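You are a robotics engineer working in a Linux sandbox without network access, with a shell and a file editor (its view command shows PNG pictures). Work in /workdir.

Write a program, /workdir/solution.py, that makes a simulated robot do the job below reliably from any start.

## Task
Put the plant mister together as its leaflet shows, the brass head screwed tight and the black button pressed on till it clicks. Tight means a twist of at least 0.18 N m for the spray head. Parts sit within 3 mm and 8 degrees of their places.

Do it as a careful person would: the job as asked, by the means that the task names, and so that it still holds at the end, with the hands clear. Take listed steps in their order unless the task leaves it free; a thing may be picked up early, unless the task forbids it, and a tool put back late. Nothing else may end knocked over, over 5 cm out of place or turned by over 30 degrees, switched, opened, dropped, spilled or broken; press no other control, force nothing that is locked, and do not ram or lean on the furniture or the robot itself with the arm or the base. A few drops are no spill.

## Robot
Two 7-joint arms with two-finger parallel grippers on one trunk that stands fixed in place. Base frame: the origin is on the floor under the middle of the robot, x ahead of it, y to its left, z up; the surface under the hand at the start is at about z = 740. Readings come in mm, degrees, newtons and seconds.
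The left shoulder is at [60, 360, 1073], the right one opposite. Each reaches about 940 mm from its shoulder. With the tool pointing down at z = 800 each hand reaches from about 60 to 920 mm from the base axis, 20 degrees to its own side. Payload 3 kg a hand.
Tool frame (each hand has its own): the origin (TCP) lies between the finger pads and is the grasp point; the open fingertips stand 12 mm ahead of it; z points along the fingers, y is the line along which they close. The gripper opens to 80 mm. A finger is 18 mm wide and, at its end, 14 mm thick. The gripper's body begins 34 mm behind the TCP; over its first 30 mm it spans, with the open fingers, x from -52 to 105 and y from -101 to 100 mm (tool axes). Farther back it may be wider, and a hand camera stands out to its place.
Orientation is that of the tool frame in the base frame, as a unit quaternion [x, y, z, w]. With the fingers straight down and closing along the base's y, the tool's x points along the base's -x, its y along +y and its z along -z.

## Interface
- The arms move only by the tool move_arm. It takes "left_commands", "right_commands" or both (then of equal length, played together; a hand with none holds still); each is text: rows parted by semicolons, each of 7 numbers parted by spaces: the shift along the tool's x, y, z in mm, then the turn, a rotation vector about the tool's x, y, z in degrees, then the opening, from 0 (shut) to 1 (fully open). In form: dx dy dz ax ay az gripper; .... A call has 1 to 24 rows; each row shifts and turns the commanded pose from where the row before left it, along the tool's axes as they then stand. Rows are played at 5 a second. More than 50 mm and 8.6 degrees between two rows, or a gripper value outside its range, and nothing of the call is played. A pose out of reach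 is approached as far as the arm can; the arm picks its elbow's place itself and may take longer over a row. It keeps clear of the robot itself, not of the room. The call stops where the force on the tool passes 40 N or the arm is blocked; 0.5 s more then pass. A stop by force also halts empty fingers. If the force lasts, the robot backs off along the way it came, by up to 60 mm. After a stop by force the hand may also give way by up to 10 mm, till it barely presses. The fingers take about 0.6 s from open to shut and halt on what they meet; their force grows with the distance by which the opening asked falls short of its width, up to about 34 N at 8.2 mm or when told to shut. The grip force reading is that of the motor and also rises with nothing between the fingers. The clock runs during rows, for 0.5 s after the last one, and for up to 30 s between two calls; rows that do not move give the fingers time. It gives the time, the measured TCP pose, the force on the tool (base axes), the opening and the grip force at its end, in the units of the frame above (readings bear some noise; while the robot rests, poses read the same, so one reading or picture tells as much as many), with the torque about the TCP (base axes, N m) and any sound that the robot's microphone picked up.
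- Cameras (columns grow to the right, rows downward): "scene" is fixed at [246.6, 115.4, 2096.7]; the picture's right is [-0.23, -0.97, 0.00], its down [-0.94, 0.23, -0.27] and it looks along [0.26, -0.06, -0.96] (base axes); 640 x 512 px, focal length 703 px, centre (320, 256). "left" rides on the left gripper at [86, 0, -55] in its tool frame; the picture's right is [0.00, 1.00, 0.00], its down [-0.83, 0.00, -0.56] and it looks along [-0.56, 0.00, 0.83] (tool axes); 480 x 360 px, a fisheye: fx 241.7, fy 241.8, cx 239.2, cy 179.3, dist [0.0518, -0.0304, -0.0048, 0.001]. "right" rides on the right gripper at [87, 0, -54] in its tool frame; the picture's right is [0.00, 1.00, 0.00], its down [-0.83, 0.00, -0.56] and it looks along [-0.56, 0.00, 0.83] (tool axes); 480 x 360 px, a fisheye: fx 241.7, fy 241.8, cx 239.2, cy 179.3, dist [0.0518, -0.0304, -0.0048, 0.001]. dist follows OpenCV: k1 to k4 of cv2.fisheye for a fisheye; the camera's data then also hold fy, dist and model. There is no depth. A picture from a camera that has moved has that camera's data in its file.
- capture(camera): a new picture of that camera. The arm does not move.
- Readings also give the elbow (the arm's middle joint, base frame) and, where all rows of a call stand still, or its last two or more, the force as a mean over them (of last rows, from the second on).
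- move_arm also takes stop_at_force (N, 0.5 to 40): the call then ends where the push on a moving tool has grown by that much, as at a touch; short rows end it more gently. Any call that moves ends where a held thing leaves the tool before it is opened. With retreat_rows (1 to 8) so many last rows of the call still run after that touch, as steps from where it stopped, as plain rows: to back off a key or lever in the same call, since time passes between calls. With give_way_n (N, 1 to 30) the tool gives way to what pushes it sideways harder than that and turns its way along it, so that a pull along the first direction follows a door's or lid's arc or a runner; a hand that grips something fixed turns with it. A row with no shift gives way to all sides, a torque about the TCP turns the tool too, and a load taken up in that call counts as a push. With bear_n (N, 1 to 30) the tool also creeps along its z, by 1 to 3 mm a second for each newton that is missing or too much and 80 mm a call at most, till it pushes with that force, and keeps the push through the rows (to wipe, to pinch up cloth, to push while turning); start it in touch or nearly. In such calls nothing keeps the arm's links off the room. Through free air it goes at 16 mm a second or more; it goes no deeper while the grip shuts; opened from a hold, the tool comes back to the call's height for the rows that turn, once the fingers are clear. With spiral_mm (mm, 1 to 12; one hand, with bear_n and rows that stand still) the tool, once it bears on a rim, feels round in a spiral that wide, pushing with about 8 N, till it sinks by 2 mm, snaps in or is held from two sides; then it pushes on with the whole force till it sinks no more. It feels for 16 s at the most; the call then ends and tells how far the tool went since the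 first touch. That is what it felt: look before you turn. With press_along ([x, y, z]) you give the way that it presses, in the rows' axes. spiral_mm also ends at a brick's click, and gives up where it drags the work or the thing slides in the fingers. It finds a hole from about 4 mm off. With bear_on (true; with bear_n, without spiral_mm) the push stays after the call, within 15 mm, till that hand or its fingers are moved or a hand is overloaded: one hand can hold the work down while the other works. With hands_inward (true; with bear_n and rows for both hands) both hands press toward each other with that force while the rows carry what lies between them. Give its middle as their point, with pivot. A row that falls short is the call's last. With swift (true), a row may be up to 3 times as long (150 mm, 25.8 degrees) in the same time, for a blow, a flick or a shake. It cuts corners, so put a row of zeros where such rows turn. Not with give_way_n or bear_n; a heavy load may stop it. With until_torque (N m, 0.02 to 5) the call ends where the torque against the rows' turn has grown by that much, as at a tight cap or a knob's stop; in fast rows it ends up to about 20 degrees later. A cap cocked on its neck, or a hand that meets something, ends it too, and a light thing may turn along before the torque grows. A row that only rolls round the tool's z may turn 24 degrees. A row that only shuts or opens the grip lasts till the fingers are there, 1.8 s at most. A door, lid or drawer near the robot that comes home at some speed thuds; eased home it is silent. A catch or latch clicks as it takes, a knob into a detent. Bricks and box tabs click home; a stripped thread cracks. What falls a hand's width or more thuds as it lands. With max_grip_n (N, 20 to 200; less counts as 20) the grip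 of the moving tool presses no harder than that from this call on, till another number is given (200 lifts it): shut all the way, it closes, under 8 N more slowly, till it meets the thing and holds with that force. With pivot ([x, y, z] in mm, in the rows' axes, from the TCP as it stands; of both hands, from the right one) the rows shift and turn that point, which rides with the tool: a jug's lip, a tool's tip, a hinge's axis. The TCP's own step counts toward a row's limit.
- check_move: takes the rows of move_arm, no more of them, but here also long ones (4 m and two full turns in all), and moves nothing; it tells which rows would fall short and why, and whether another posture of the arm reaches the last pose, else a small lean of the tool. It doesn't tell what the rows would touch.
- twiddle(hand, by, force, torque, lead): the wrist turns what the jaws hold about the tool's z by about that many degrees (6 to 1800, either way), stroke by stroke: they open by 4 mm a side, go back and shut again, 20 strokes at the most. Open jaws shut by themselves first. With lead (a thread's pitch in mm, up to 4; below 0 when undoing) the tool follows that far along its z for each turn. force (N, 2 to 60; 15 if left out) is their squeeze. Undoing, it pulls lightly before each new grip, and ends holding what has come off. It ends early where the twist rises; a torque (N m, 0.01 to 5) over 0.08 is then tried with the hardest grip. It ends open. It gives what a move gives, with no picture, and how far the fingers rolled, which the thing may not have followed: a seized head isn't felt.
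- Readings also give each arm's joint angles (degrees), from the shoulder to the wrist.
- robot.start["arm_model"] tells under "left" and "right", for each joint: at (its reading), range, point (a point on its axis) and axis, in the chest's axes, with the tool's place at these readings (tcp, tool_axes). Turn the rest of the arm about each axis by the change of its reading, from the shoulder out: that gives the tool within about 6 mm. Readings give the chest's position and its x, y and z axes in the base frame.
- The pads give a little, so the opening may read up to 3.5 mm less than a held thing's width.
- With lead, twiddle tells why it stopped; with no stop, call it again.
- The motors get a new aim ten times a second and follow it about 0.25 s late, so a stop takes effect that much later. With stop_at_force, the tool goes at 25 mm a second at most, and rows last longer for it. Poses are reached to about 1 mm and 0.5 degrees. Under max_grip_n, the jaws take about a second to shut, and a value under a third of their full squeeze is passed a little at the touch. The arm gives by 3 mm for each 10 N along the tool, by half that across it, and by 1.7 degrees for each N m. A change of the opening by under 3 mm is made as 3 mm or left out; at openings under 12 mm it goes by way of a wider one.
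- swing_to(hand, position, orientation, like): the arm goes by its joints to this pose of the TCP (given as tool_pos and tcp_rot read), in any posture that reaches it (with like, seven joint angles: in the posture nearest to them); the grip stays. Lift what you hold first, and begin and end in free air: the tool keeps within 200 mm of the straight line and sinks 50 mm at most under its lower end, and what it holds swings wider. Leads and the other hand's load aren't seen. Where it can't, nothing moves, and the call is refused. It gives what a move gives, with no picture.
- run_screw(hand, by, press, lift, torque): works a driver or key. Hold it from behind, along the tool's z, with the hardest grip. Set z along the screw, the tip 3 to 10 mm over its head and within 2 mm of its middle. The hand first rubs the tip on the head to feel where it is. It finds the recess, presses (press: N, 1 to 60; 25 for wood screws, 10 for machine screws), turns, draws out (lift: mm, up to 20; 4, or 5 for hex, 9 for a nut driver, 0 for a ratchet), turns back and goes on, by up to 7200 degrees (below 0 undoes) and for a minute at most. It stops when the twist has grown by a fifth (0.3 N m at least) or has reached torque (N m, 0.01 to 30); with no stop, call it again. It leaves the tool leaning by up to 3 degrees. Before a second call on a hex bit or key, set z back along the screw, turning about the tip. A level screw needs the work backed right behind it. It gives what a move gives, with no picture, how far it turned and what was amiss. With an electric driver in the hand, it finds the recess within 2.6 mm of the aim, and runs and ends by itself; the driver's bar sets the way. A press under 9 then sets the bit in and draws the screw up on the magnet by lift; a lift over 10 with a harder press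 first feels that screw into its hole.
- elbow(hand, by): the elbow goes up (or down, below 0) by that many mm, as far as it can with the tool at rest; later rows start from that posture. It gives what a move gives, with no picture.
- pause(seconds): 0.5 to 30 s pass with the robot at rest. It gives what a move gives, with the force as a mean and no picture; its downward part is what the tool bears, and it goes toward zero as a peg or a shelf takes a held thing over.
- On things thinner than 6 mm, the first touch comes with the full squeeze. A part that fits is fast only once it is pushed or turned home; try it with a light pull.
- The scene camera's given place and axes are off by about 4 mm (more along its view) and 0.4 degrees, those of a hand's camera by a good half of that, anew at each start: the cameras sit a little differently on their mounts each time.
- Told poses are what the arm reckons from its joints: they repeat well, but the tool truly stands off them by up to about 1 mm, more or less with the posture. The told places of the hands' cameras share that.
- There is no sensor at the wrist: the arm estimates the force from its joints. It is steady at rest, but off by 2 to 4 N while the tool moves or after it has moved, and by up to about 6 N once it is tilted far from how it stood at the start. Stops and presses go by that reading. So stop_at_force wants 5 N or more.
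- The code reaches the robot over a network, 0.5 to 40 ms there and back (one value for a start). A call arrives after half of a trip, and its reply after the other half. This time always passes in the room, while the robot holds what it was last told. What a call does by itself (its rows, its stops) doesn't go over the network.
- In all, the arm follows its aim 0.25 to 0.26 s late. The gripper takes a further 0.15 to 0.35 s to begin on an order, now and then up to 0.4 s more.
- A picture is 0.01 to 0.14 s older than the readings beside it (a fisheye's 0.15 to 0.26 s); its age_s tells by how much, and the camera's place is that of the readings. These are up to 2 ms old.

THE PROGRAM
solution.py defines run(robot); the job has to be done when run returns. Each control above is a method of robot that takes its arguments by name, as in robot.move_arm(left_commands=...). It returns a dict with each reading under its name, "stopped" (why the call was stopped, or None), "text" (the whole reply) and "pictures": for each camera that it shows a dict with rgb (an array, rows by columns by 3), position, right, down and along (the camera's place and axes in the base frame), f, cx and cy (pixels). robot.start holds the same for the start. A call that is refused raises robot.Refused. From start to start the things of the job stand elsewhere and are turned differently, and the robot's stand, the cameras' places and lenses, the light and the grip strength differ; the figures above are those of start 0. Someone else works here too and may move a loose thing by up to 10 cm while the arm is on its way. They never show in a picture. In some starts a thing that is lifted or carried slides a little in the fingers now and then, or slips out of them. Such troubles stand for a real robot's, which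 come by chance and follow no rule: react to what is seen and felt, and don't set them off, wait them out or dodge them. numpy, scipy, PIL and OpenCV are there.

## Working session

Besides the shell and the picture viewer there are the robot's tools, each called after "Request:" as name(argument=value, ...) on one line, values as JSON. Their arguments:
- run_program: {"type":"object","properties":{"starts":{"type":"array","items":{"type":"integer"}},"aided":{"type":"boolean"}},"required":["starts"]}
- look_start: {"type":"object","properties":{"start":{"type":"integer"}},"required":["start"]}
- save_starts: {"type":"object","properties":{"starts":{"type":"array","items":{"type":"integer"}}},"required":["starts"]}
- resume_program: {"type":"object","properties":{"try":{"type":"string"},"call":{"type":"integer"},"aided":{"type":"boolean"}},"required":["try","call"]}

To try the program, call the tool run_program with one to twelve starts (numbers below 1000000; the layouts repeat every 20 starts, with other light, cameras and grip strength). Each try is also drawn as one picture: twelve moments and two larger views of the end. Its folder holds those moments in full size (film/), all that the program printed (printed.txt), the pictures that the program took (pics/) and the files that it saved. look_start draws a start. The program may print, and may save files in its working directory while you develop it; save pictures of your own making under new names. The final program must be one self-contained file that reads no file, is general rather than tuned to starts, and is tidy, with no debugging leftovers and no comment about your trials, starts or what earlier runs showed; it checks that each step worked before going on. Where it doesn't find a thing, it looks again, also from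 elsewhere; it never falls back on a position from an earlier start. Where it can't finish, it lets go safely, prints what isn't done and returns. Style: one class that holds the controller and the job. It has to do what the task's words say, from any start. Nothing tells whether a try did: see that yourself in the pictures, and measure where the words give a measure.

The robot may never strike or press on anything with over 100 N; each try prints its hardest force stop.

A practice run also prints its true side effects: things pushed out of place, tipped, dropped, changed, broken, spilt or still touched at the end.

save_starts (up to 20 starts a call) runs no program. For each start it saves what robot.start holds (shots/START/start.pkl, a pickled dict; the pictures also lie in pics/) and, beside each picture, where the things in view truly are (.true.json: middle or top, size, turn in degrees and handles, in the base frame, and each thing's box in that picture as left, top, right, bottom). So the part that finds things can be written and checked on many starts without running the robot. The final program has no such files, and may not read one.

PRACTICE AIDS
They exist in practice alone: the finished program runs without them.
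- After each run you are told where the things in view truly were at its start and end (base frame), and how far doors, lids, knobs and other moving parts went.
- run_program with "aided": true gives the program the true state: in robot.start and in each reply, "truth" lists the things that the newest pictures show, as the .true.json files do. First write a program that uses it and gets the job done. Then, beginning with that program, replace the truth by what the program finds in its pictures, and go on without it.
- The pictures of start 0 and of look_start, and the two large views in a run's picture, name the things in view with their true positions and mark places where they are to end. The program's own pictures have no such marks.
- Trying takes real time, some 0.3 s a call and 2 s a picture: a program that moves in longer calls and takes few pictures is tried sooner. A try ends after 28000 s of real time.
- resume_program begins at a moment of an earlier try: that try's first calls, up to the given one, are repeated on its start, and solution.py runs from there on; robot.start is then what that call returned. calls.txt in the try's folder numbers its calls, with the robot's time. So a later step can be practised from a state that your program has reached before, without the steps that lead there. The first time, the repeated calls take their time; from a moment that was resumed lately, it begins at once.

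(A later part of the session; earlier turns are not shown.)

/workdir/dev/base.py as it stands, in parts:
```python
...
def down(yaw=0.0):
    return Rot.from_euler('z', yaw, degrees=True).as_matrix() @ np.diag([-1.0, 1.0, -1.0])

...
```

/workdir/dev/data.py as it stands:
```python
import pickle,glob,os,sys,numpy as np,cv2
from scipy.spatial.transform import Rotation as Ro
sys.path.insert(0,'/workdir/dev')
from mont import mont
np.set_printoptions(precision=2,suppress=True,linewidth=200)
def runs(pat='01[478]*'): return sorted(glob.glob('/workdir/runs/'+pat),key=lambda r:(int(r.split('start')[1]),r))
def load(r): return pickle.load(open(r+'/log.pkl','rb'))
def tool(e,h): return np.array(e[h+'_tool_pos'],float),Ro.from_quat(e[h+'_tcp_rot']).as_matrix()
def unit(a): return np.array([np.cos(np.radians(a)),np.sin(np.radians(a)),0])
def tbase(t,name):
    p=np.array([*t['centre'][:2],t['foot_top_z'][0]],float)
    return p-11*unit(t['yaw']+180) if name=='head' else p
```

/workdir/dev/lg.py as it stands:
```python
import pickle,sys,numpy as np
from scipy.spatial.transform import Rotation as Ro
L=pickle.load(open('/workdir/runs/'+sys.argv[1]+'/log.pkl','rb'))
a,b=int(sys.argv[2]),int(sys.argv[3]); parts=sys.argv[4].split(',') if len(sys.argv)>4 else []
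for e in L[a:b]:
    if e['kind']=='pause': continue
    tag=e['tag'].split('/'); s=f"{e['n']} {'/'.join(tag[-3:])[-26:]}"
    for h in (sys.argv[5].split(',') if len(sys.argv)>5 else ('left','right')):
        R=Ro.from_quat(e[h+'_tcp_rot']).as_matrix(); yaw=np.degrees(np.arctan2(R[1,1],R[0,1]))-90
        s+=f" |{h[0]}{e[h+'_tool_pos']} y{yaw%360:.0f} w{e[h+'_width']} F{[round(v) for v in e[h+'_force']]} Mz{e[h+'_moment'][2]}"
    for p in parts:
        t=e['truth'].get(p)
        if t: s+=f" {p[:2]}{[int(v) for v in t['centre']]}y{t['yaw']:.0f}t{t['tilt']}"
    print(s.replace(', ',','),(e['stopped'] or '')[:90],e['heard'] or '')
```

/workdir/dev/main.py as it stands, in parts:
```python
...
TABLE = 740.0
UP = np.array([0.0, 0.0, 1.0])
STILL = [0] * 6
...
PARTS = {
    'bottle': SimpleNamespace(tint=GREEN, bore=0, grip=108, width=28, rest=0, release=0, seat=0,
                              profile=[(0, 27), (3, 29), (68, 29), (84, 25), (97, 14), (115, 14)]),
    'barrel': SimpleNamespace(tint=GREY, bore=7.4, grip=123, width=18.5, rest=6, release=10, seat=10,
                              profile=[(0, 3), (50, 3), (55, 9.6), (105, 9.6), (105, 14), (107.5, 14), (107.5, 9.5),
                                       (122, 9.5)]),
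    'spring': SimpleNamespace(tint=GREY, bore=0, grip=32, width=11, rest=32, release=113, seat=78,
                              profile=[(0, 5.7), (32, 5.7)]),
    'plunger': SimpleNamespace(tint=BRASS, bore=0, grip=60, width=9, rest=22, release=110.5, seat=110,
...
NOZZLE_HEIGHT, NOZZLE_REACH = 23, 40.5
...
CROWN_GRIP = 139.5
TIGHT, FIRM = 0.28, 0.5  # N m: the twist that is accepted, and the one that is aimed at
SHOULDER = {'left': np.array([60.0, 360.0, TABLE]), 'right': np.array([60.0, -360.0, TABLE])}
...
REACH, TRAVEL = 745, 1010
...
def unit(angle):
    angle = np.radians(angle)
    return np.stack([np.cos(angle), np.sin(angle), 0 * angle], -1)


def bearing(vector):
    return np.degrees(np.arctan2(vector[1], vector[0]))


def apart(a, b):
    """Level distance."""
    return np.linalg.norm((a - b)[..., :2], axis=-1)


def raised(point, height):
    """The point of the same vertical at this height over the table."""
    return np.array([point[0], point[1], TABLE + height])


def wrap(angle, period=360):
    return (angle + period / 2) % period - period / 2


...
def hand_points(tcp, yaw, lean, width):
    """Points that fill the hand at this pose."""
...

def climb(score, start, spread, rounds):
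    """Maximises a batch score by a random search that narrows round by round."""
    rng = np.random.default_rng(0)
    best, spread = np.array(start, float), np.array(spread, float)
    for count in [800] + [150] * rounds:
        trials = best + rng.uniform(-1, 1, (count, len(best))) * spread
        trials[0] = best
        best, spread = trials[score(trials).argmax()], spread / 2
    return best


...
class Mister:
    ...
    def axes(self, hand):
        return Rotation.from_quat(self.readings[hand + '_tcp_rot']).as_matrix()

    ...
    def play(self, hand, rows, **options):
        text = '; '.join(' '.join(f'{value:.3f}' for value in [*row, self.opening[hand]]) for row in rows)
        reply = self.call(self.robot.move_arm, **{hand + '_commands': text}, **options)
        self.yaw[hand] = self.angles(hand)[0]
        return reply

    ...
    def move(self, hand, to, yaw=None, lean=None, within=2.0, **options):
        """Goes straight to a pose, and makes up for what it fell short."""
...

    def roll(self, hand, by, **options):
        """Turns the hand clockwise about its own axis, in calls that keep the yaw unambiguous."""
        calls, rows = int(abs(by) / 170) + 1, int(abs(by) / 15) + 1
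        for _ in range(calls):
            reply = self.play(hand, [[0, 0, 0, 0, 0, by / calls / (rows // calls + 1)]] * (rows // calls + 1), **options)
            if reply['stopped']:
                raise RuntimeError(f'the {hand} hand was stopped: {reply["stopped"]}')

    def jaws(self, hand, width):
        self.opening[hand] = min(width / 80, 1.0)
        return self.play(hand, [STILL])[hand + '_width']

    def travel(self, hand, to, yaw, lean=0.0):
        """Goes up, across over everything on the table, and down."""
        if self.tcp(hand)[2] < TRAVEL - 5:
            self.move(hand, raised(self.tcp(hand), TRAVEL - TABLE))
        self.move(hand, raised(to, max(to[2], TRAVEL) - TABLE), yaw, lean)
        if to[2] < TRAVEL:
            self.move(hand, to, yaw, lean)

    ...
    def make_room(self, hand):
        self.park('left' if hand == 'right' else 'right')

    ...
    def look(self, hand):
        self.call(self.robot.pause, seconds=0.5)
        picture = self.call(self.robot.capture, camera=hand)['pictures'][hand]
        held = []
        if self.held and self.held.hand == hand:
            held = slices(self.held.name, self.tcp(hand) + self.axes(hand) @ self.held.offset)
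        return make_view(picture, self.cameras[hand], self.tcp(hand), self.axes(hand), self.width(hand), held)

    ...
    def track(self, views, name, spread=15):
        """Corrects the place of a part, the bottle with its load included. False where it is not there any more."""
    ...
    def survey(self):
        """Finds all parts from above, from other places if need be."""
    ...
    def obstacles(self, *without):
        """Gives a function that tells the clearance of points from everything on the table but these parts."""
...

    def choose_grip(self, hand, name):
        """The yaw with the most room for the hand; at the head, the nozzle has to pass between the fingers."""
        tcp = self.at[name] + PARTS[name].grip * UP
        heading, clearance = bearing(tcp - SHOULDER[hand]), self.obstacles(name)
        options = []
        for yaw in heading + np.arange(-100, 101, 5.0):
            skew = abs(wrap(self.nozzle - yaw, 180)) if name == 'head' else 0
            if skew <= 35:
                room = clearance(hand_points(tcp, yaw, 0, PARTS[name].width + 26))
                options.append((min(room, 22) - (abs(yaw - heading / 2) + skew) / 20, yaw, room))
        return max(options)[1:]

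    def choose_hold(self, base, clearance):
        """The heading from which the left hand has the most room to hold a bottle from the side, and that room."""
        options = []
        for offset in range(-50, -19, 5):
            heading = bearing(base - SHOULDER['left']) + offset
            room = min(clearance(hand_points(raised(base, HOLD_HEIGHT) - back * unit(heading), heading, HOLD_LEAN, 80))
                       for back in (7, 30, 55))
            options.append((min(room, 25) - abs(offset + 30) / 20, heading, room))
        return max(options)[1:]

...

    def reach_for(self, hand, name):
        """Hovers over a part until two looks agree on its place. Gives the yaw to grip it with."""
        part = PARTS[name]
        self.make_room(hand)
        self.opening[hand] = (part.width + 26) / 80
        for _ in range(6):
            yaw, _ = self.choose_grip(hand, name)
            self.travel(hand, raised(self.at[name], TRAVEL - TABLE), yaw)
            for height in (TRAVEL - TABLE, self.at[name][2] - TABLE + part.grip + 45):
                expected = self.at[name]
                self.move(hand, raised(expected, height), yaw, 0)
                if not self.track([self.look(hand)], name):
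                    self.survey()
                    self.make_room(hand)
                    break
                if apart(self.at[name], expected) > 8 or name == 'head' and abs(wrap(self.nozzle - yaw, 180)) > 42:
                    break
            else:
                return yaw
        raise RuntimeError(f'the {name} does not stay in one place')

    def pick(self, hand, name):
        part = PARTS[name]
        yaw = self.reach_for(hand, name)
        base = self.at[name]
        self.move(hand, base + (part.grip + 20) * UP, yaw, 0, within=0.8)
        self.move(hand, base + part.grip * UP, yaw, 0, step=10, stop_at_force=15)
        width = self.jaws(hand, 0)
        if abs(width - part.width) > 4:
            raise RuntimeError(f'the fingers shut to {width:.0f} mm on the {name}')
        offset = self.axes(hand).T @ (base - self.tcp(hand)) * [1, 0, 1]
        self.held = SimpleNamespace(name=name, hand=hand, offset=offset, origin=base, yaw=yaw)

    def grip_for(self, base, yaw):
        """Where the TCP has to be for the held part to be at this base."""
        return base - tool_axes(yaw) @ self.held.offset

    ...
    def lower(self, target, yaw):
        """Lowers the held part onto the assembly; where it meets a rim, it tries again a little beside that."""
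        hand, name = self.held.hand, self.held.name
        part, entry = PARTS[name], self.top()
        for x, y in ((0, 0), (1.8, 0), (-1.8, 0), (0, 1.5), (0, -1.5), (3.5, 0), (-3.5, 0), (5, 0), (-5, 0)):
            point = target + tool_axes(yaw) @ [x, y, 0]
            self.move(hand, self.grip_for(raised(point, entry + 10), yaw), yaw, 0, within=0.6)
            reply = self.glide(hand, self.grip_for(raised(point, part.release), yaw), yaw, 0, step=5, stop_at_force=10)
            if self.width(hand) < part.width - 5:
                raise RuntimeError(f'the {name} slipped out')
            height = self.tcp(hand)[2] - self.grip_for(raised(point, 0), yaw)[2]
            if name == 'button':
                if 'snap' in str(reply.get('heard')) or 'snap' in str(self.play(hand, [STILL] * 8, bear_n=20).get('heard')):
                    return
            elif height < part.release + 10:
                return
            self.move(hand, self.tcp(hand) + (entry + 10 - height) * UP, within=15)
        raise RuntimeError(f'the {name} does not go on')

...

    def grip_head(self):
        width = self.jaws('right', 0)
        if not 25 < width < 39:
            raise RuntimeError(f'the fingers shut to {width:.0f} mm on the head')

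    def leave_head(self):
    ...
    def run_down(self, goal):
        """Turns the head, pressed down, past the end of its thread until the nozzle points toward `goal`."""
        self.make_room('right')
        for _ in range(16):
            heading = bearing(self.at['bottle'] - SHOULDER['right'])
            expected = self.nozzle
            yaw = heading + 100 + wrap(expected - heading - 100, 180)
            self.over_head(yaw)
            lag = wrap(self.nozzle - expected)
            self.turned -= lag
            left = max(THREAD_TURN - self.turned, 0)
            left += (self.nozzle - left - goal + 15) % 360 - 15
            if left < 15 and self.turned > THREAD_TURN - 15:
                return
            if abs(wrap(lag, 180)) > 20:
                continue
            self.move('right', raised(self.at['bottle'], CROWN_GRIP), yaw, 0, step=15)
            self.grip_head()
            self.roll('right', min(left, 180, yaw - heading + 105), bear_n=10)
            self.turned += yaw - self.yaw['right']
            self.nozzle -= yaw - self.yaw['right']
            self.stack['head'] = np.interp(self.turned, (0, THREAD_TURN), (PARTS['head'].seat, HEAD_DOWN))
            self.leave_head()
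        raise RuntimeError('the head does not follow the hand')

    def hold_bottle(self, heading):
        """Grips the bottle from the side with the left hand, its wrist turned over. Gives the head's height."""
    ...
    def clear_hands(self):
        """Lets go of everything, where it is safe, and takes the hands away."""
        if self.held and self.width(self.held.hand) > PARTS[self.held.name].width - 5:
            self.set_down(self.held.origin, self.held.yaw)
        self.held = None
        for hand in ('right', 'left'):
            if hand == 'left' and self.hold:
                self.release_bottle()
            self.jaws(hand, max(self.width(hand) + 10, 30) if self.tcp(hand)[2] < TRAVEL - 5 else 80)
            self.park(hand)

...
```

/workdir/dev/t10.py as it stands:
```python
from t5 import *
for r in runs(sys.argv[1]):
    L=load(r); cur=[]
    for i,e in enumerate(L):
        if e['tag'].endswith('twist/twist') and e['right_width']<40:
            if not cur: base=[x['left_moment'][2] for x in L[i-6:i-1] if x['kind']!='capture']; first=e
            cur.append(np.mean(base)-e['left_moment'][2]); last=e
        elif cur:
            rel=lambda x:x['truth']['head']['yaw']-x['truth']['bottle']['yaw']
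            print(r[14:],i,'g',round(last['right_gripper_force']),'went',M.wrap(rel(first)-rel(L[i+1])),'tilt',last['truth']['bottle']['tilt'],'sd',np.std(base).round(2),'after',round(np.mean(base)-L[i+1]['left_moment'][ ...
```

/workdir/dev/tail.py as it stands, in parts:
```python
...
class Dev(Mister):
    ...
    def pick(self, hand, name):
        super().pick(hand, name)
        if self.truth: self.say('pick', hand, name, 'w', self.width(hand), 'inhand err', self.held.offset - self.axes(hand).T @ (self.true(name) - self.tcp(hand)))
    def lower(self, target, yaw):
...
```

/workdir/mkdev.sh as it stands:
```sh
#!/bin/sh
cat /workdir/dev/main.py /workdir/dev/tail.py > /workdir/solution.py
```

View /tmp/a.png

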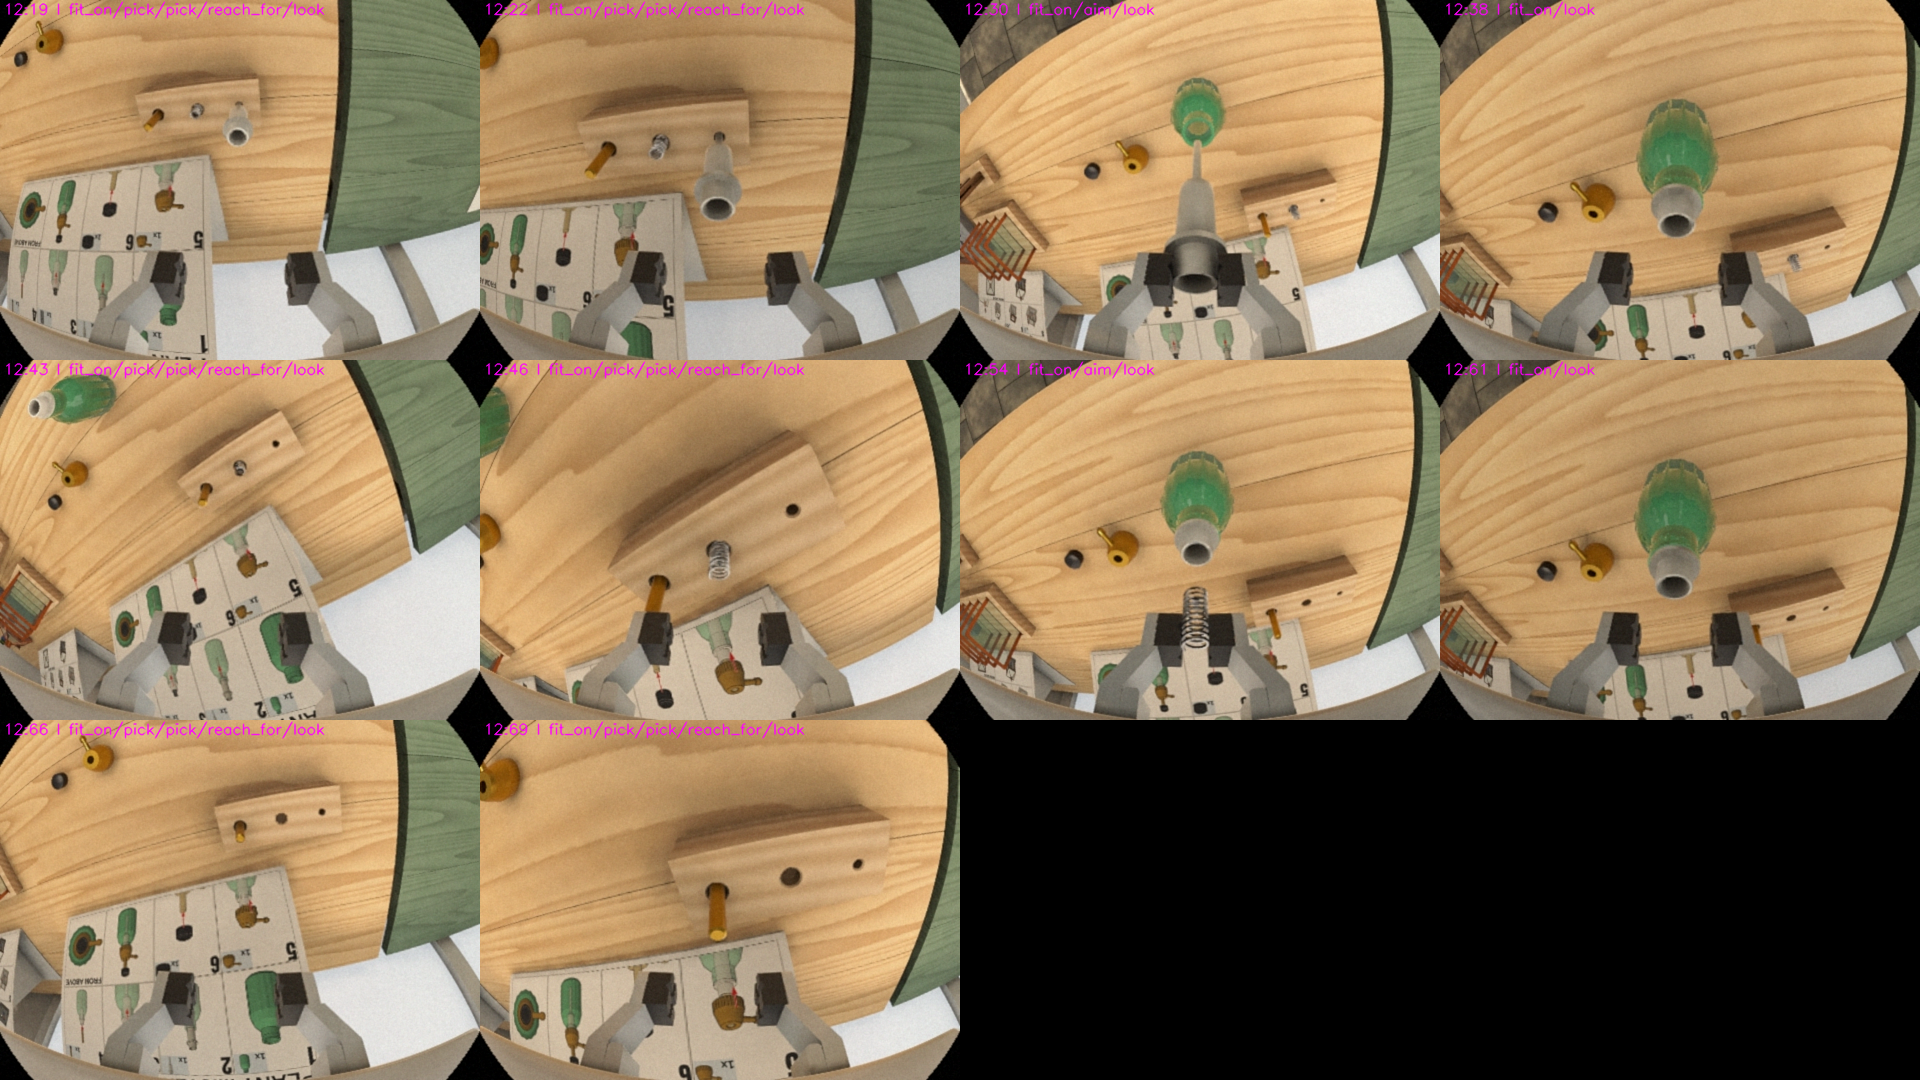

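```bash
cd /workdir && python - <<'E'
s=open('dev/main.py').read()
def rep(a,b,n=1):
    global s
    assert s.count(a)>=1,a
    s=s.replace(a,b)
rep('''bore=7.4, grip=123, width=18.5, rest=6, release=10, seat=10,
                              profile=[(0, 3), (50, 3), (55, 9.6), (105, 9.6), (105, 14), (107.5, 14), (107.5, 9.5),
                                       (122, 9.5)]),''','''bore=7, grip=123, width=18.5, rest=6, release=10, seat=10,
                              profile=[(0, 3), (51, 3), (56, 9.6), (106, 9.6), (106, 14), (108.5, 14), (108.5, 9.5),
                                       (123, 9.5)]),''')
rep("profile=[(0, 5.7), (32, 5.7)]","profile=[(0, 6), (30, 6)]")
a=s.index("    def choose_grip("); b=s.index("    def choose_hold(")
s=s[:a]+'''    def choose_grip(self, hand, name):
        """The grip with the most room for the hand; the head's nozzle passes between the fingers or points at one."""
        part, clearance = PARTS[name], self.obstacles(name)
        heading = bearing(self.at[name] - SHOULDER[hand])
        grips = []
        for yaw in heading + np.arange(-100, 101, 4.0):
            skew = abs(wrap(self.nozzle - yaw, 180)) if name == 'head' else 0
            extra = NOZZLE_REACH - part.width / 2 if skew >= 88 else 0
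            if skew <= 40 or extra:
                grip = SimpleNamespace(yaw=yaw, width=part.width + extra, shift=extra / 2 * unit(self.nozzle))
                tcp = self.at[name] + part.grip * UP + grip.shift
                grip.room = clearance(hand_points(tcp, yaw, 0, min(grip.width + 26, 80)))
                grip.worth = min(grip.room, 22) - (abs(yaw - heading / 2) + skew) / 20
                grips.append(grip)
        return max(grips, key=lambda grip: grip.worth)

'''+s[b:]
a=s.index("    def reach_for("); b=s.index("    def grip_for(")
s=s[:a]+'''    def reach_for(self, hand, name):
        """Hovers over a part until two looks agree on its place. Gives the grip to take it with."""
        self.make_room(hand)
        for _ in range(6):
            grip, nozzle = self.choose_grip(hand, name), self.nozzle
            self.opening[hand] = min((grip.width + 26) / 80, 1.0)
            self.travel(hand, raised(self.at[name], TRAVEL - TABLE), grip.yaw)
            for height in (TRAVEL - TABLE, self.at[name][2] - TABLE + PARTS[name].grip + 45):
                expected = self.at[name]
                self.move(hand, raised(expected + grip.shift, height), grip.yaw, 0, **caution(grip.room))
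                if not self.track([self.look(hand)], name):
                    self.survey()
                    self.make_room(hand)
                    break
                if apart(self.at[name], expected) > 8 or abs(wrap(self.nozzle - nozzle)) > 8:
                    break
            else:
                return grip
        raise RuntimeError(f'the {name} does not stay in one place')

    def pick(self, hand, name):
        grip, base = self.reach_for(hand, name), self.at[name]
        tcp = self.at[name] + PARTS[name].grip * UP + grip.shift
        self.move(hand, tcp + 20 * UP, grip.yaw, 0, within=0.8, **caution(grip.room))
        self.move(hand, tcp, grip.yaw, 0, step=10, stop_at_force=15)
        width = self.jaws(hand, 0)
        if abs(width - grip.width) > 4:
            raise RuntimeError(f'the fingers shut to {width:.0f} mm on the {name}')
        into_tool = self.axes(hand).T
        offset = into_tool @ (base + grip.shift - self.tcp(hand)) * [1, 0, 1] - into_tool @ grip.shift
        self.held = SimpleNamespace(name=name, hand=hand, offset=offset, width=width, origin=base, yaw=grip.yaw)

    def holding(self):
        return self.held is not None and abs(self.width(self.held.hand) - self.held.width) < 5

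'''+s[b:]
rep("        grip, base = self.reach_for(hand, name), self.at[name]\n        tcp = self.at[name] + PARTS","        grip = self.reach_for(hand, name)\n        base = self.at[name]\n        tcp = base + PARTS")
rep("            if self.width(hand) < part.width - 5:\n","            if not self.holding():\n")
rep("        if self.held and self.width(self.held.hand) > PARTS[self.held.name].width - 5:\n","        if self.holding():\n")
rep('''def climb(''','''def caution(room):
    """Options that make a move slow and end it at a touch, where there is little room for the hand."""
    return {'stop_at_force': 10} if room < 12 else {}


def climb(''')
rep('''    def grip_head(self):
        width = self.jaws('right', 0)
        if not 25 < width < 39:
            raise RuntimeError(f'the fingers shut to {width:.0f} mm on the head')
''','''    def grip_head(self, yaw, press):
        """Grips the head with the palm on the plunger, then goes deeper by `press` for the arm to bear down."""
        self.move('right', raised(self.at['bottle'], CROWN_GRIP), yaw, 0, step=15)
        self.play('right', [STILL] * 4, bear_n=6)
        width = self.jaws('right', 0)
        if not 25 < width < 39:
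            raise RuntimeError(f'the fingers shut to {width:.0f} mm on the head')
        self.play('right', [[0, 0, press, 0, 0, 0]])
''')
rep('''            self.move('right', raised(self.at['bottle'], CROWN_GRIP), yaw, 0, step=15)
            self.grip_head()
            self.roll('right', min(left, 180, yaw - heading + 105), bear_n=10)
''','''            self.grip_head(yaw, 2)
            self.roll('right', min(left, 180, yaw - heading + 105))
''')
rep('''        self.move('right', raised(self.at['bottle'], CROWN_GRIP), yaw, 0, step=15)
        slack = [self.readings['left_moment'][2], self.play('right', [STILL] * 4, bear_n=6)['left_moment'][2]]
        self.grip_head()
        reply = self.play('right', [[0, 0, 6, 0, 0, 0]])
        felt, twist = 0.0, 0.0
        while twist < FIRM and self.yaw['right'] > yaw - 36 and not reply['stopped']:
            reply = self.play('right', [[0, 0, 0, 0, 0, 3], STILL, STILL])
            before, felt = felt, np.mean(slack) - reply['left_moment'][2]
            twist = max(twist, (before + felt) / 2)
''','''        slack = np.mean([self.play('right', [STILL])['left_moment'][2] for _ in range(3)])
        self.grip_head(yaw, 6)
        felt = twist = 0.0
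        for _ in range(13):
            reply = self.play('right', [[0, 0, 0, 0, 0, 3], STILL, STILL])
            before, felt = felt, slack - reply['left_moment'][2]
            twist = max(twist, (before + felt) / 2)
            if twist > FIRM or reply['stopped']:
                break
''')
a=s.index("    def roll("); b=s.index("    def jaws(")
s=s[:a]+'''    def roll(self, hand, by):
        """Turns the hand clockwise about its own axis, in calls that keep the yaw unambiguous."""
        calls = int(abs(by) / 170) + 1
        rows = int(abs(by) / calls / 15) + 1
        for _ in range(calls):
            stopped = self.play(hand, [[0, 0, 0, 0, 0, by / calls / rows]] * rows)['stopped']
            if stopped:
                raise RuntimeError(f'the {hand} hand was stopped: {stopped}')

'''+s[b:]
open('dev/main.py','w').write(s)
s=open('dev/tail.py').read()
rep("'w', self.width(hand), 'inhand err'","'w', self.width(hand), 'inhand err'")
open('dev/tail.py','w').write(s)
E
./mkdev.sh
```

```text
(no output)
```

Request:
run_program(starts=[19,32,39,26,55,34], aided=true)

```text
start 19: the program ran to its end; ended at 406 s after 302 calls; force stops 0; side effects: none; picture: runs/027_start19/film.png
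truly, at the start (base frame, mm): mister bottle middle [701.0, -335.0, 797.0], turned 27.0 degrees; pump barrel middle [665.0, 38.0, 807.0], turned -72.0 degrees; pump spring middle [678.0, -9.0, 788.0], turned -72.0 degrees; pump plunger middle [694.0, -57.0, 793.0], turned -72.0 degrees; spray head middle [773.0, 71.0, 756.0], turned 100.0 degrees; thumb button middle [683.0, -183.0, 748.0], turned 83.0 degrees; corner post middle [587.0, -460.0, 819.0], turned 0.0 degrees; corner post middle [587.0, -510.0, 819.0], turned -90.0 degrees; corner post middle [587.0, -560.0, 819.0], turned -90.0 degrees; corner post middle [587.0, -610.0, 819.0], turned 180.0 degrees; post holder middle [587.0, -535.0, 753.0], turned -90.0 degrees; clear pane middle [737.0, -469.0, 803.0], turned 0.0 degrees; pump parts holder middle [678.0, -9.0, 761.0], turned -72.0 degrees; clear pane middle [737.0, -513.0, 803.0], turned 0.0 degrees; clear pane middle [737.0, -557.0, 803.0], turned 0.0 degrees; pane holder middle [737.0, -535.0, 753.0], turned -90.0 degrees
truly, at the end (base frame, mm): mister bottle middle [551.0, -174.0, 797.0], turned 137.0 degrees; pump plunger middle [551.0, -174.0, 881.0], turned -9.0 degrees; spray head middle [561.0, -179.0, 861.0], turned 149.0 degrees; thumb button middle [551.0, -174.0, 911.0], turned 57.0 degrees; corner post middle [587.0, -460.0, 819.0], turned 0.0 degrees; corner post middle [587.0, -510.0, 819.0], turned -90.0 degrees; corner post middle [587.0, -560.0, 819.0], turned -90.0 degrees; corner post middle [587.0, -610.0, 819.0], turned 180.0 degrees; post holder middle [587.0, -535.0, 753.0], turned -90.0 degrees; clear pane middle [737.0, -469.0, 803.0], turned 0.0 degrees; clear pane middle [737.0, -513.0, 803.0], turned 0.0 degrees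; clear pane middle [737.0, -557.0, 803.0], turned 0.0 degrees; clear pane middle [737.0, -601.0, 803.0], turned 0.0 degrees
The mister is put together.

start 32: the program ran to its end; ended at 378 s after 284 calls; force stops 0; side effects: none; picture: runs/027_start32/film.png
truly, at the start (base frame, mm): mister bottle middle [563.0, 17.0, 797.0], turned 175.0 degrees; pump barrel middle [757.0, 162.0, 807.0], turned -90.0 degrees; pump spring middle [756.0, 113.0, 788.0], turned -90.0 degrees; pump plunger middle [755.0, 63.0, 793.0], turned -90.0 degrees; spray head middle [607.0, -97.0, 756.0], turned 12.0 degrees; thumb button middle [617.0, -174.0, 748.0], turned 175.0 degrees; corner post middle [537.0, -410.0, 819.0], turned 0.0 degrees; corner post middle [537.0, -460.0, 819.0], turned -90.0 degrees; clear pane middle [687.0, -419.0, 803.0], turned 0.0 degrees; pump parts holder middle [756.0, 113.0, 761.0], turned -90.0 degrees; corner post middle [537.0, -510.0, 819.0], turned -90.0 degrees; clear pane middle [687.0, -463.0, 803.0], turned 0.0 degrees; clear pane middle [687.0, -507.0, 803.0], turned 0.0 degrees; post holder middle [537.0, -485.0, 753.0], turned -90.0 degrees; corner post middle [537.0, -560.0, 819.0], turned 180.0 degrees; pane holder middle [687.0, -485.0, 753.0], turned -90.0 degrees
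truly, at the end (base frame, mm): mister bottle middle [564.0, 35.0, 797.0], turned -66.0 degrees; pump plunger middle [564.0, 34.0, 881.0], turned 167.0 degrees; spray head middle [575.0, 32.0, 861.0], turned 165.0 degrees; thumb button middle [564.0, 34.0, 911.0], turned 165.0 degrees; corner post middle [537.0, -460.0, 819.0], turned -90.0 degrees; corner post middle [537.0, -510.0, 819.0], turned -90.0 degrees; corner post middle [537.0, -410.0, 819.0], turned 0.0 degrees; corner post middle [537.0, -560.0, 819.0], turned 180.0 degrees; post holder middle [537.0, -485.0, 753.0], turned -90.0 degrees; clear pane middle [687.0, -463.0, 803.0], turned 0.0 degrees; clear pane middle [687.0, -507.0, 803.0], turned 0.0 degrees; clear pane middle [687.0, -419.0, 803.0], turned 0.0 degrees; clear pane middle [687.0, -551.0, 803.0], turned 0.0 degrees; pane holder middle [687.0, -485.0, 753.0], turned -90.0 degrees
The mister is put together.

start 39: the program ran to its end; ended at 419 s after 309 calls; force stops 0; side effects: none; picture: runs/027_start39/film.png
truly, at the start (base frame, mm): mister bottle middle [701.0, -335.0, 797.0], turned 27.0 degrees; pump barrel middle [665.0, 38.0, 807.0], turned -72.0 degrees; pump spring middle [678.0, -9.0, 788.0], turned -72.0 degrees; pump plunger middle [694.0, -57.0, 793.0], turned -72.0 degrees; spray head middle [773.0, 71.0, 756.0], turned 100.0 degrees; thumb button middle [683.0, -183.0, 748.0], turned 83.0 degrees; corner post middle [587.0, -460.0, 819.0], turned 0.0 degrees; corner post middle [587.0, -510.0, 819.0], turned -90.0 degrees; corner post middle [587.0, -560.0, 819.0], turned -90.0 degrees; pump parts holder middle [678.0, -9.0, 761.0], turned -72.0 degrees; clear pane middle [737.0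, -469.0, 803.0], turned 0.0 degrees; post holder middle [587.0, -535.0, 753.0], turned -90.0 degrees; corner post middle [587.0, -610.0, 819.0], turned -180.0 degrees; clear pane middle [737.0, -513.0, 803.0], turned 0.0 degrees
truly, at the end (base frame, mm): mister bottle middle [544.0, -168.0, 797.0], turned 139.0 degrees; pump plunger middle [544.0, -168.0, 881.0], turned 16.0 degrees; spray head middle [554.0, -173.0, 861.0], turned 154.0 degrees; thumb button middle [544.0, -168.0, 911.0], turned 53.0 degrees; corner post middle [587.0, -460.0, 819.0], turned 0.0 degrees; corner post middle [587.0, -510.0, 819.0], turned -90.0 degrees; corner post middle [587.0, -560.0, 819.0], turned -90.0 degrees; corner post middle [587.0, -610.0, 819.0], turned -180.0 degrees; post holder middle [587.0, -535.0, 753.0], turned -90.0 degrees; clear pane middle [737.0, -469.0, 803.0], turned 0.0 degrees; clear pane middle [737.0, -513.0, 803.0], turned 0.0 degrees; clear pane middle [737.0, -557.0, 803.0], turned 0.0 degrees; clear pane middle [737.0, -601.0, 803.0], turned 0.0 degrees
The mister is put together.

start 26: the program ran to its end; ended at 506 s after 386 calls; force stops 0; side effects: none; picture: runs/027_start26/film.png
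truly, at the start (base frame, mm): mister bottle middle [500.0, -18.0, 797.0], turned 111.0 degrees; pump barrel middle [648.0, 117.0, 807.0], turned -113.0 degrees; pump spring middle [628.0, 72.0, 788.0], turned -113.0 degrees; pump plunger middle [608.0, 26.0, 793.0], turned -113.0 degrees; spray head middle [534.0, -124.0, 756.0], turned -167.0 degrees; thumb button middle [593.0, -258.0, 748.0], turned 31.0 degrees; corner post middle [487.0, -460.0, 819.0], turned 0.0 degrees; clear pane middle [637.0, -469.0, 803.0], turned 0.0 degrees; corner post middle [487.0, -510.0, 819.0], turned -90.0 degrees; clear pane middle [637.0, -513.0, 803.0], turned 0.0 degrees; pump parts holder middle [628.0, 72.0, 761.0], turned -113.0 degrees; corner post middle [487.0, -560.0, 819.0], turned -90.0 degrees; clear pane middle [637.0, -557.0, 803.0], turned 0.0 degrees; post holder middle [487.0, -535.0, 753.0], turned -90.0 degrees; corner post middle [487.0, -610.0, 819.0], turned -180.0 degrees; pane holder middle [637.0, -535.0, 753.0], turned -90.0 degrees
truly, at the end (base frame, mm): mister bottle middle [506.0, -6.0, 797.0], turned 93.0 degrees; pump plunger middle [506.0, -5.0, 881.0], turned -138.0 degrees; spray head middle [517.0, -8.0, 861.0], turned 171.0 degrees; thumb button middle [506.0, -5.0, 911.0], turned 44.0 degrees; corner post middle [487.0, -460.0, 819.0], turned 0.0 degrees; corner post middle [487.0, -510.0, 819.0], turned -90.0 degrees; corner post middle [487.0, -560.0, 819.0], turned -90.0 degrees; corner post middle [487.0, -610.0, 819.0], turned -180.0 degrees; post holder middle [487.0, -535.0, 753.0], turned -90.0 degrees; clear pane middle [637.0, -469.0, 803.0], turned 0.0 degrees; clear pane middle [637.0, -513.0, 803.0], turned 0.0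 degrees; clear pane middle [637.0, -557.0, 803.0], turned 0.0 degrees; clear pane middle [637.0, -601.0, 803.0], turned 0.0 degrees; pane holder middle [637.0, -535.0, 753.0], turned -90.0 degrees
Trying again: the head is 1 mm over its seat and took 0.03 N m.
The mister is put together.

start 55: the program ran to its end; ended at 171 s after 122 calls; force stops 0; side effects: none; picture: runs/027_start55/film.png
truly, at the start (base frame, mm): mister bottle middle [689.0, -19.0, 797.0], turned -167.0 degrees; pump barrel middle [524.0, 114.0, 807.0], turned -61.0 degrees; pump spring middle [546.0, 70.0, 788.0], turned -61.0 degrees; pump plunger middle [570.0, 26.0, 793.0], turned -61.0 degrees; spray head middle [638.0, -122.0, 756.0], turned 43.0 degrees; thumb button middle [689.0, -264.0, 748.0], turned 136.0 degrees; pump parts holder middle [546.0, 70.0, 761.0], turned -61.0 degrees; corner post middle [487.0, -510.0, 819.0], turned 0.0 degrees; corner post middle [487.0, -560.0, 819.0], turned -90.0 degrees; clear pane middle [637.0, -519.0, 803.0], turned 0.0 degrees; clear pane middle [637.0, -563.0, 803.0], turned 0.0 degrees; corner post middle [487.0, -610.0, 819.0], turned -90.0 degrees
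truly, at the end (base frame, mm): mister bottle middle [689.0, -19.0, 797.0], turned -167.0 degrees; pump barrel middle [689.0, -19.0, 811.0], turned -69.0 degrees; pump plunger middle [622.0, -104.0, 746.0], turned -11.0 degrees; spray head middle [638.0, -122.0, 756.0], turned 43.0 degrees; thumb button middle [689.0, -264.0, 748.0], turned 136.0 degrees; corner post middle [487.0, -510.0, 819.0], turned 0.0 degrees; corner post middle [487.0, -560.0, 819.0], turned -90.0 degrees; corner post middle [487.0, -610.0, 819.0], turned -90.0 degrees; corner post middle [487.0, -660.0, 819.0], turned -180.0 degrees; post holder middle [487.0, -585.0, 753.0], turned -90.0 degrees; clear pane middle [637.0, -519.0, 803.0], turned 0.0 degrees; clear pane middle [637.0, -563.0, 803.0], turned 0.0 degrees; clear pane middle [637.0, -607.0, 803.0], turned 0.0 degrees; clear pane middle [637.0, -651.0, 803.0], turned 0.0 degrees; pane holder middle [637.0, -585.0, 753.0], turned -90.0 degrees
Trying again: the right hand was stopped: stopped in row 5 (right hand): the held thing left the tool; the commanded pose is now the measured one.
Stopped: the plunger is nowhere to be seen upright. Not done: the plunger put in, the head put on, the head screwed tight, the button clicked on.

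start 34: the program ran to its end; ended at 489 s after 369 calls; force stops 0; side effects: none; picture: runs/027_start34/film.png
truly, at the start (base frame, mm): mister bottle middle [537.0, -45.0, 797.0], turned 9.0 degrees; pump barrel middle [724.0, 162.0, 807.0], turned -78.0 degrees; pump spring middle [732.0, 114.0, 788.0], turned -78.0 degrees; pump plunger middle [742.0, 65.0, 793.0], turned -78.0 degrees; spray head middle [595.0, -218.0, 756.0], turned 157.0 degrees; thumb button middle [630.0, -56.0, 748.0], turned 60.0 degrees; corner post middle [587.0, -410.0, 819.0], turned 0.0 degrees; corner post middle [587.0, -460.0, 819.0], turned -90.0 degrees; pump parts holder middle [732.0, 114.0, 761.0], turned -78.0 degrees; corner post middle [587.0, -510.0, 819.0], turned -90.0 degrees; post holder middle [587.0, -485.0, 753.0], turned -90.0 degrees; clear pane middle [737.0, -419.0, 803.0], turned 0.0 degrees; corner post middle [587.0, -560.0, 819.0], turned -180.0 degrees; clear pane middle [737.0, -463.0, 803.0], turned 0.0 degrees; clear pane middle [737.0, -507.0, 803.0], turned 0.0 degrees
truly, at the end (base frame, mm): mister bottle middle [549.0, -36.0, 797.0], turned -22.0 degrees; pump plunger middle [549.0, -36.0, 881.0], turned -106.0 degrees; spray head middle [559.0, -42.0, 861.0], turned 151.0 degrees; thumb button middle [549.0, -36.0, 911.0], turned 54.0 degrees; corner post middle [587.0, -460.0, 819.0], turned -90.0 degrees; corner post middle [587.0, -510.0, 819.0], turned -90.0 degrees; corner post middle [587.0, -410.0, 819.0], turned 0.0 degrees; corner post middle [587.0, -560.0, 819.0], turned -180.0 degrees; post holder middle [587.0, -485.0, 753.0], turned -90.0 degrees; clear pane middle [737.0, -463.0, 803.0],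 turned 0.0 degrees; clear pane middle [737.0, -507.0, 803.0], turned 0.0 degrees; clear pane middle [737.0, -419.0, 803.0], turned 0.0 degrees; clear pane middle [737.0, -551.0, 803.0], turned 0.0 degrees
Trying again: the head is 1 mm over its seat and took 0.13 N m.
The mister is put together.
```

```bash
cd /workdir && for s in 26 34 32; do grep -E "over|twist|hold" runs/027_start$s/dev.txt | cut -c1-110; done; python dev/lg.py 027_start55 66 76 plunger right | cut -c1-150; python dev/t10.py '027*'
```

```text
134 over 0 lag 0 nozzle err -1 xy [-0.4 -0.1 -0. ] h 112.0 rel 90.0
147 over 180 lag -2 nozzle err -2 xy [-1.1 -0.3 -0. ] h 111.0 rel 323.0
160 over 362 lag 2 nozzle err 0 xy [-0.9 -0.6  0. ] h 110.0 rel 158.0
173 over 540 lag 0 nozzle err 1 xy [-0.3 -0.8  0. ] h 109.0 rel 350.0
186 over 720 lag 0 nozzle err 0 xy [-0.5 -0.3 -0. ] h 108.0 rel 181.0
199 over 900 lag 0 nozzle err 0 xy [-0.7 -0.5  0. ] h 107.0 rel 13.0
212 over 1080 lag 0 nozzle err 0 xy [ 0. -0.  0.] h 106.0 rel 197.0
222 over 1116 lag 0 nozzle err 0 xy [-0.5 -0.8 -0. ] h 105.0 rel 164.0
233 hold -71 height 105.9 w 56.2
239 over 1116 lag 0 nozzle err 0 xy [-0.8 -0.2 -0. ] h 105.0 rel 164.0
261 twist 0.03 calls 28 head went 40.0 grip 44.9 h 105.0
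290 over 940 lag 0 nozzle err 0 xy [ 0.  -0.9 -0. ] h 105.0 rel 124.0
303 over 1120 lag -2 nozzle err -3 xy [-1.1 -0.1  0. ] h 105.0 rel 86.0
315 over 1249 lag 3 nozzle err 0 xy [-0.5 -1.   0. ] h 105.0 rel 85.0
327 hold -60 height 105.7 w 57.4
332 over 1246 lag 0 nozzle err 0 xy [-0.1 -1.3  0. ] h 105.0 rel 85.0
351 twist 0.56 calls 24 head went 7.0 grip 44.4 h 105.0
113 over 0 lag -1 nozzle err 0 xy [-0.1  0.1  0. ] h 112.0 rel 183.0
126 over 181 lag 0 nozzle err -1 xy [ 0.3  0.4 -0. ] h 111.0 rel 51.0
139 over 361 lag 0 nozzle err 0 xy [-0.2 -0.2 -0. ] h 110.0 rel 236.0
152 over 541 lag 0 nozzle err -1 xy [ 0.6  0.1 -0. ] h 109.0 rel 67.0
165 over 721 lag 0 nozzle err 0 xy [ 0.2  0.2 -0. ] h 108.0 rel 255.0
178 over 901 lag 0 nozzle err 0 xy [0.3 0.6 0. ] h 107.0 rel 80.0
191 over 1080 lag 0 nozzle err 0 xy [-0.  -0.4  0. ] h 105.0 rel 265.0
201 over 1108 lag -1 nozzle err -1 xy [-0.3 -0.6  0. ] h 105.0 rel 238.0
212 hold -70 height 106.2 w 57.5
218 over 1109 lag 0 nozzle err -1 xy [-0.8 -0.1  0. ] h 105.0 rel 238.0
240 twist 0.13 calls 28 head went 41.0 grip 29.7 h 105.0
270 over 940 lag 0 nozzle err 0 xy [-0.3 -0.2  0. ] h 105.0 rel 197.0
283 over 1120 lag 0 nozzle err -2 xy [ 0.2  0.1 -0. ] h 105.0 rel 179.0
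295 over 1258 lag 0 nozzle err -1 xy [ 0.1  0.2 -0. ] h 105.0 rel 178.0
307 hold -69 height 105.7 w 57.5
312 over 1258 lag 0 nozzle err -1 xy [ 0.1 -0.5 -0. ] h 105.0 rel 178.0
334 twist 0.46 calls 27 head went 6.0 grip 29.6 h 105.0
109 over 0 lag -1 nozzle err 0 xy [-0.5  0.2 -0. ] h 112.0 rel 241.0
121 over 126 lag -1 nozzle err -2 xy [-1.3 -0.2  0. ] h 111.0 rel 128.0
134 over 306 lag 1 nozzle err 0 xy [-0.9  0.5  0. ] h 110.0 rel 329.0
147 over 484 lag -1 nozzle err 0 xy [-1.2  0.6  0. ] h 109.0 rel 157.0
160 over 664 lag 1 nozzle err 1 xy [-0.8  0.2  0. ] h 108.0 rel 347.0
173 over 843 lag 0 nozzle err 1 xy [-0.4  0.6  0. ] h 107.0 rel 174.0
186 over 1023 lag 0 nozzle err 0 xy [-0.3 -0.1  0. ] h 106.0 rel 355.0
199 over 1203 lag 0 nozzle err -1 xy [-0.9 -0.2 -0. ] h 105.0 rel 238.0
211 over 1326 lag 1 nozzle err 1 xy [-1.   0.2 -0. ] h 105.0 rel 236.0
222 hold -64 height 106.6 w 57.4
228 over 1325 lag -2 nozzle err -1 xy [-1.3 -0.   0. ] h 105.0 rel 236.0
250 twist 0.39 calls 28 head went 5.0 grip 38.9 h 105.0
66 reach_for/move/glide |r[568.5,26.4,867.0] y17 w34.7 F[0,2,0] Mz0.17 pl[570,26,793]y-61t0  
68 pick/reach_for/look |r[568.8,26.0,866.8] y17 w34.7 F[0,2,0] Mz0.16 pl[570,26,793]y-61t0  
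69 pick/move/glide |r[569.3,26.2,842.6] y17 w34.7 F[-1,2,-1] Mz0.01 pl[570,26,793]y-61t0  
70 pick/move/glide |r[569.5,25.9,821.2] y17 w34.7 F[0,2,-1] Mz0.18 pl[570,26,793]y-61t0  
71 pick/pick/jaws |r[569.5,25.9,821.3] y18 w9.1 F[0,2,-1] Mz0.2 pl[570,26,793]y-61t1  
72 carry/move/glide |r[569.1,26.6,915.4] y18 w0.0 F[1,1,1] Mz-0.03 pl[620,-95,759]y6t92 stopped in row 5 (right hand): the held thing left the tool; t
73 clear_hands/jaws |r[569.2,26.5,914.9] y18 w30.1 F[1,1,0] Mz0.02 pl[622,-104,746]y-11t91  
74 travel/move/glide |r[568.6,26.3,1010.4] y17 w30.1 F[0,2,0] Mz0.02 pl[622,-104,746]y-11t91  
75 travel/move/glide |r[380.9,-480.2,1048.8] y0 w30.1 F[1,1,0] Mz0.07 pl[622,-104,746]y-11t91  
027_start19 267 g 25 went 7.0 tilt 0 sd 0.03 after 0.03 17 23 1 4 14 14 14 21 27 35 40 41 48
027_start26 260 g 45 went 37.0 tilt 0 sd 0.04 after -0.13 11 -2 -18 -11 1 -2 3 -3 -6 9 5 -9 -5
027_start26 350 g 44 went 6.0 tilt 0 sd 0.01 after -0.08 25 29 27 24 30 37 37 46 53 59
027_start32 249 g 38 went 5.0 tilt 1 sd 0.04 after -0.08 11 12 6 6 2 15 23 25 36 38 29 13 21
027_start34 239 g 29 went 38.0 tilt 0 sd 0.03 after 0.15 4 5 7 8 5 10 10 7 9 9 8 8 8
027_start34 333 g 29 went 7.0 tilt 0 sd 0.03 after 0.02 20 11 26 29 25 37 35 37 47 47 40 26 18
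027_start39 275 g 31 went 6.0 tilt 1 sd 0.03 after -0.06 9 9 8 8 10 18 26 34 39 38 33 42 50
```

```bash
cd /workdir && cat > dev/t10.py <<'E'
from t5 import *
for r in runs(sys.argv[1]):
    L=load(r); cur=[]
    for i,e in enumerate(L):
        if e['tag'].endswith('twist/twist') and e['right_width']<40:
            if not cur:
                j=max(k for k in range(i) if L[k]['kind']=='capture'); base=np.mean([[x['left_moment'][2],x['right_moment'][2]] for x in L[j:j+4]],0); first=e
            cur.append([base[0]-e['left_moment'][2],e['right_moment'][2]-base[1]]); last=e
        elif cur:
            rel=lambda x:x['truth']['head']['yaw']-x['truth']['bottle']['yaw']; c=np.array(cur)
            print(r[14:],'g',round(last['right_gripper_force']),'went',M.wrap(rel(L[j])-rel(L[i+1])),'L',' '.join(f'{v*100:.0f}' for v in c[:,0]),'| R',' '.join(f'{v*100:.0f}' for v in c[:,1])); cur=[]
E
cd dev; python t10.py '02[67]*'
```

```text
026_start12 g 43 went 5.0 L 3 31 17 26 24 23 28 36 47 56 | R -1 29 13 28 24 25 26 29 42 55
026_start13 g 33 went 5.0 L 1 14 12 15 24 18 22 29 34 44 44 54 54 | R 1 23 13 8 15 4 18 36 43 61 62 61 72
026_start14 g 22 went 5.0 L -2 11 11 15 23 17 22 23 29 30 20 18 26 37 | R -5 5 12 7 21 3 15 13 22 30 18 1 22 29
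026_start15 g 41 went 5.0 L -2 28 50 46 35 61 68 | R -3 23 32 39 32 28 31
026_start16 g 37 went 8.0 L -5 12 22 6 8 14 16 24 30 38 42 42 36 50 | R 5 11 19 9 5 10 12 30 41 46 56 49 50 79
026_start17 g 37 went 8.0 L -1 19 18 27 28 27 30 37 46 51 68 | R -1 5 7 6 17 12 12 21 24 30 43
026_start18 g 36 went 9.0 L -4 16 27 27 25 20 19 26 40 43 60 | R 12 14 22 25 22 26 25 31 36 46 47
026_start19 g 25 went 8.0 L 1 16 26 18 23 30 28 34 39 47 46 29 29 38 | R 2 9 17 10 4 13 6 27 34 34 45 52 28 38
027_start19 g 25 went 9.0 L 16 22 -1 2 13 13 13 19 26 34 38 40 46 | R 18 12 -4 1 -2 11 18 22 26 31 36 40 45
027_start26 g 45 went 40.0 L 6 -6 -22 -16 -4 -6 -2 -8 -11 4 0 -14 -10 | R 4 -3 -6 -0 -0 -10 -3 11 11 -1 4 1 6
027_start26 g 44 went 7.0 L 25 29 27 24 30 37 37 46 53 59 | R 30 40 34 26 20 38 44 52 58 64
027_start32 g 38 went 5.0 L 13 13 7 7 4 16 25 26 38 40 31 14 22 | R 33 32 36 22 15 36 48 50 66 55 58 58 47
027_start34 g 29 went 41.0 L 7 8 10 11 8 13 13 10 12 12 11 11 11 | R 10 6 12 2 11 14 6 0 -0 2 5 6 9
027_start34 g 29 went 6.0 L 18 10 24 28 24 36 34 36 46 46 38 24 16 | R 16 24 24 26 16 29 44 40 62 51 36 36 36
027_start39 g 31 went 6.0 L 8 8 7 7 9 17 25 33 38 37 32 41 49 | R 28 24 24 22 31 28 46 54 60 55 53 49 62
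```

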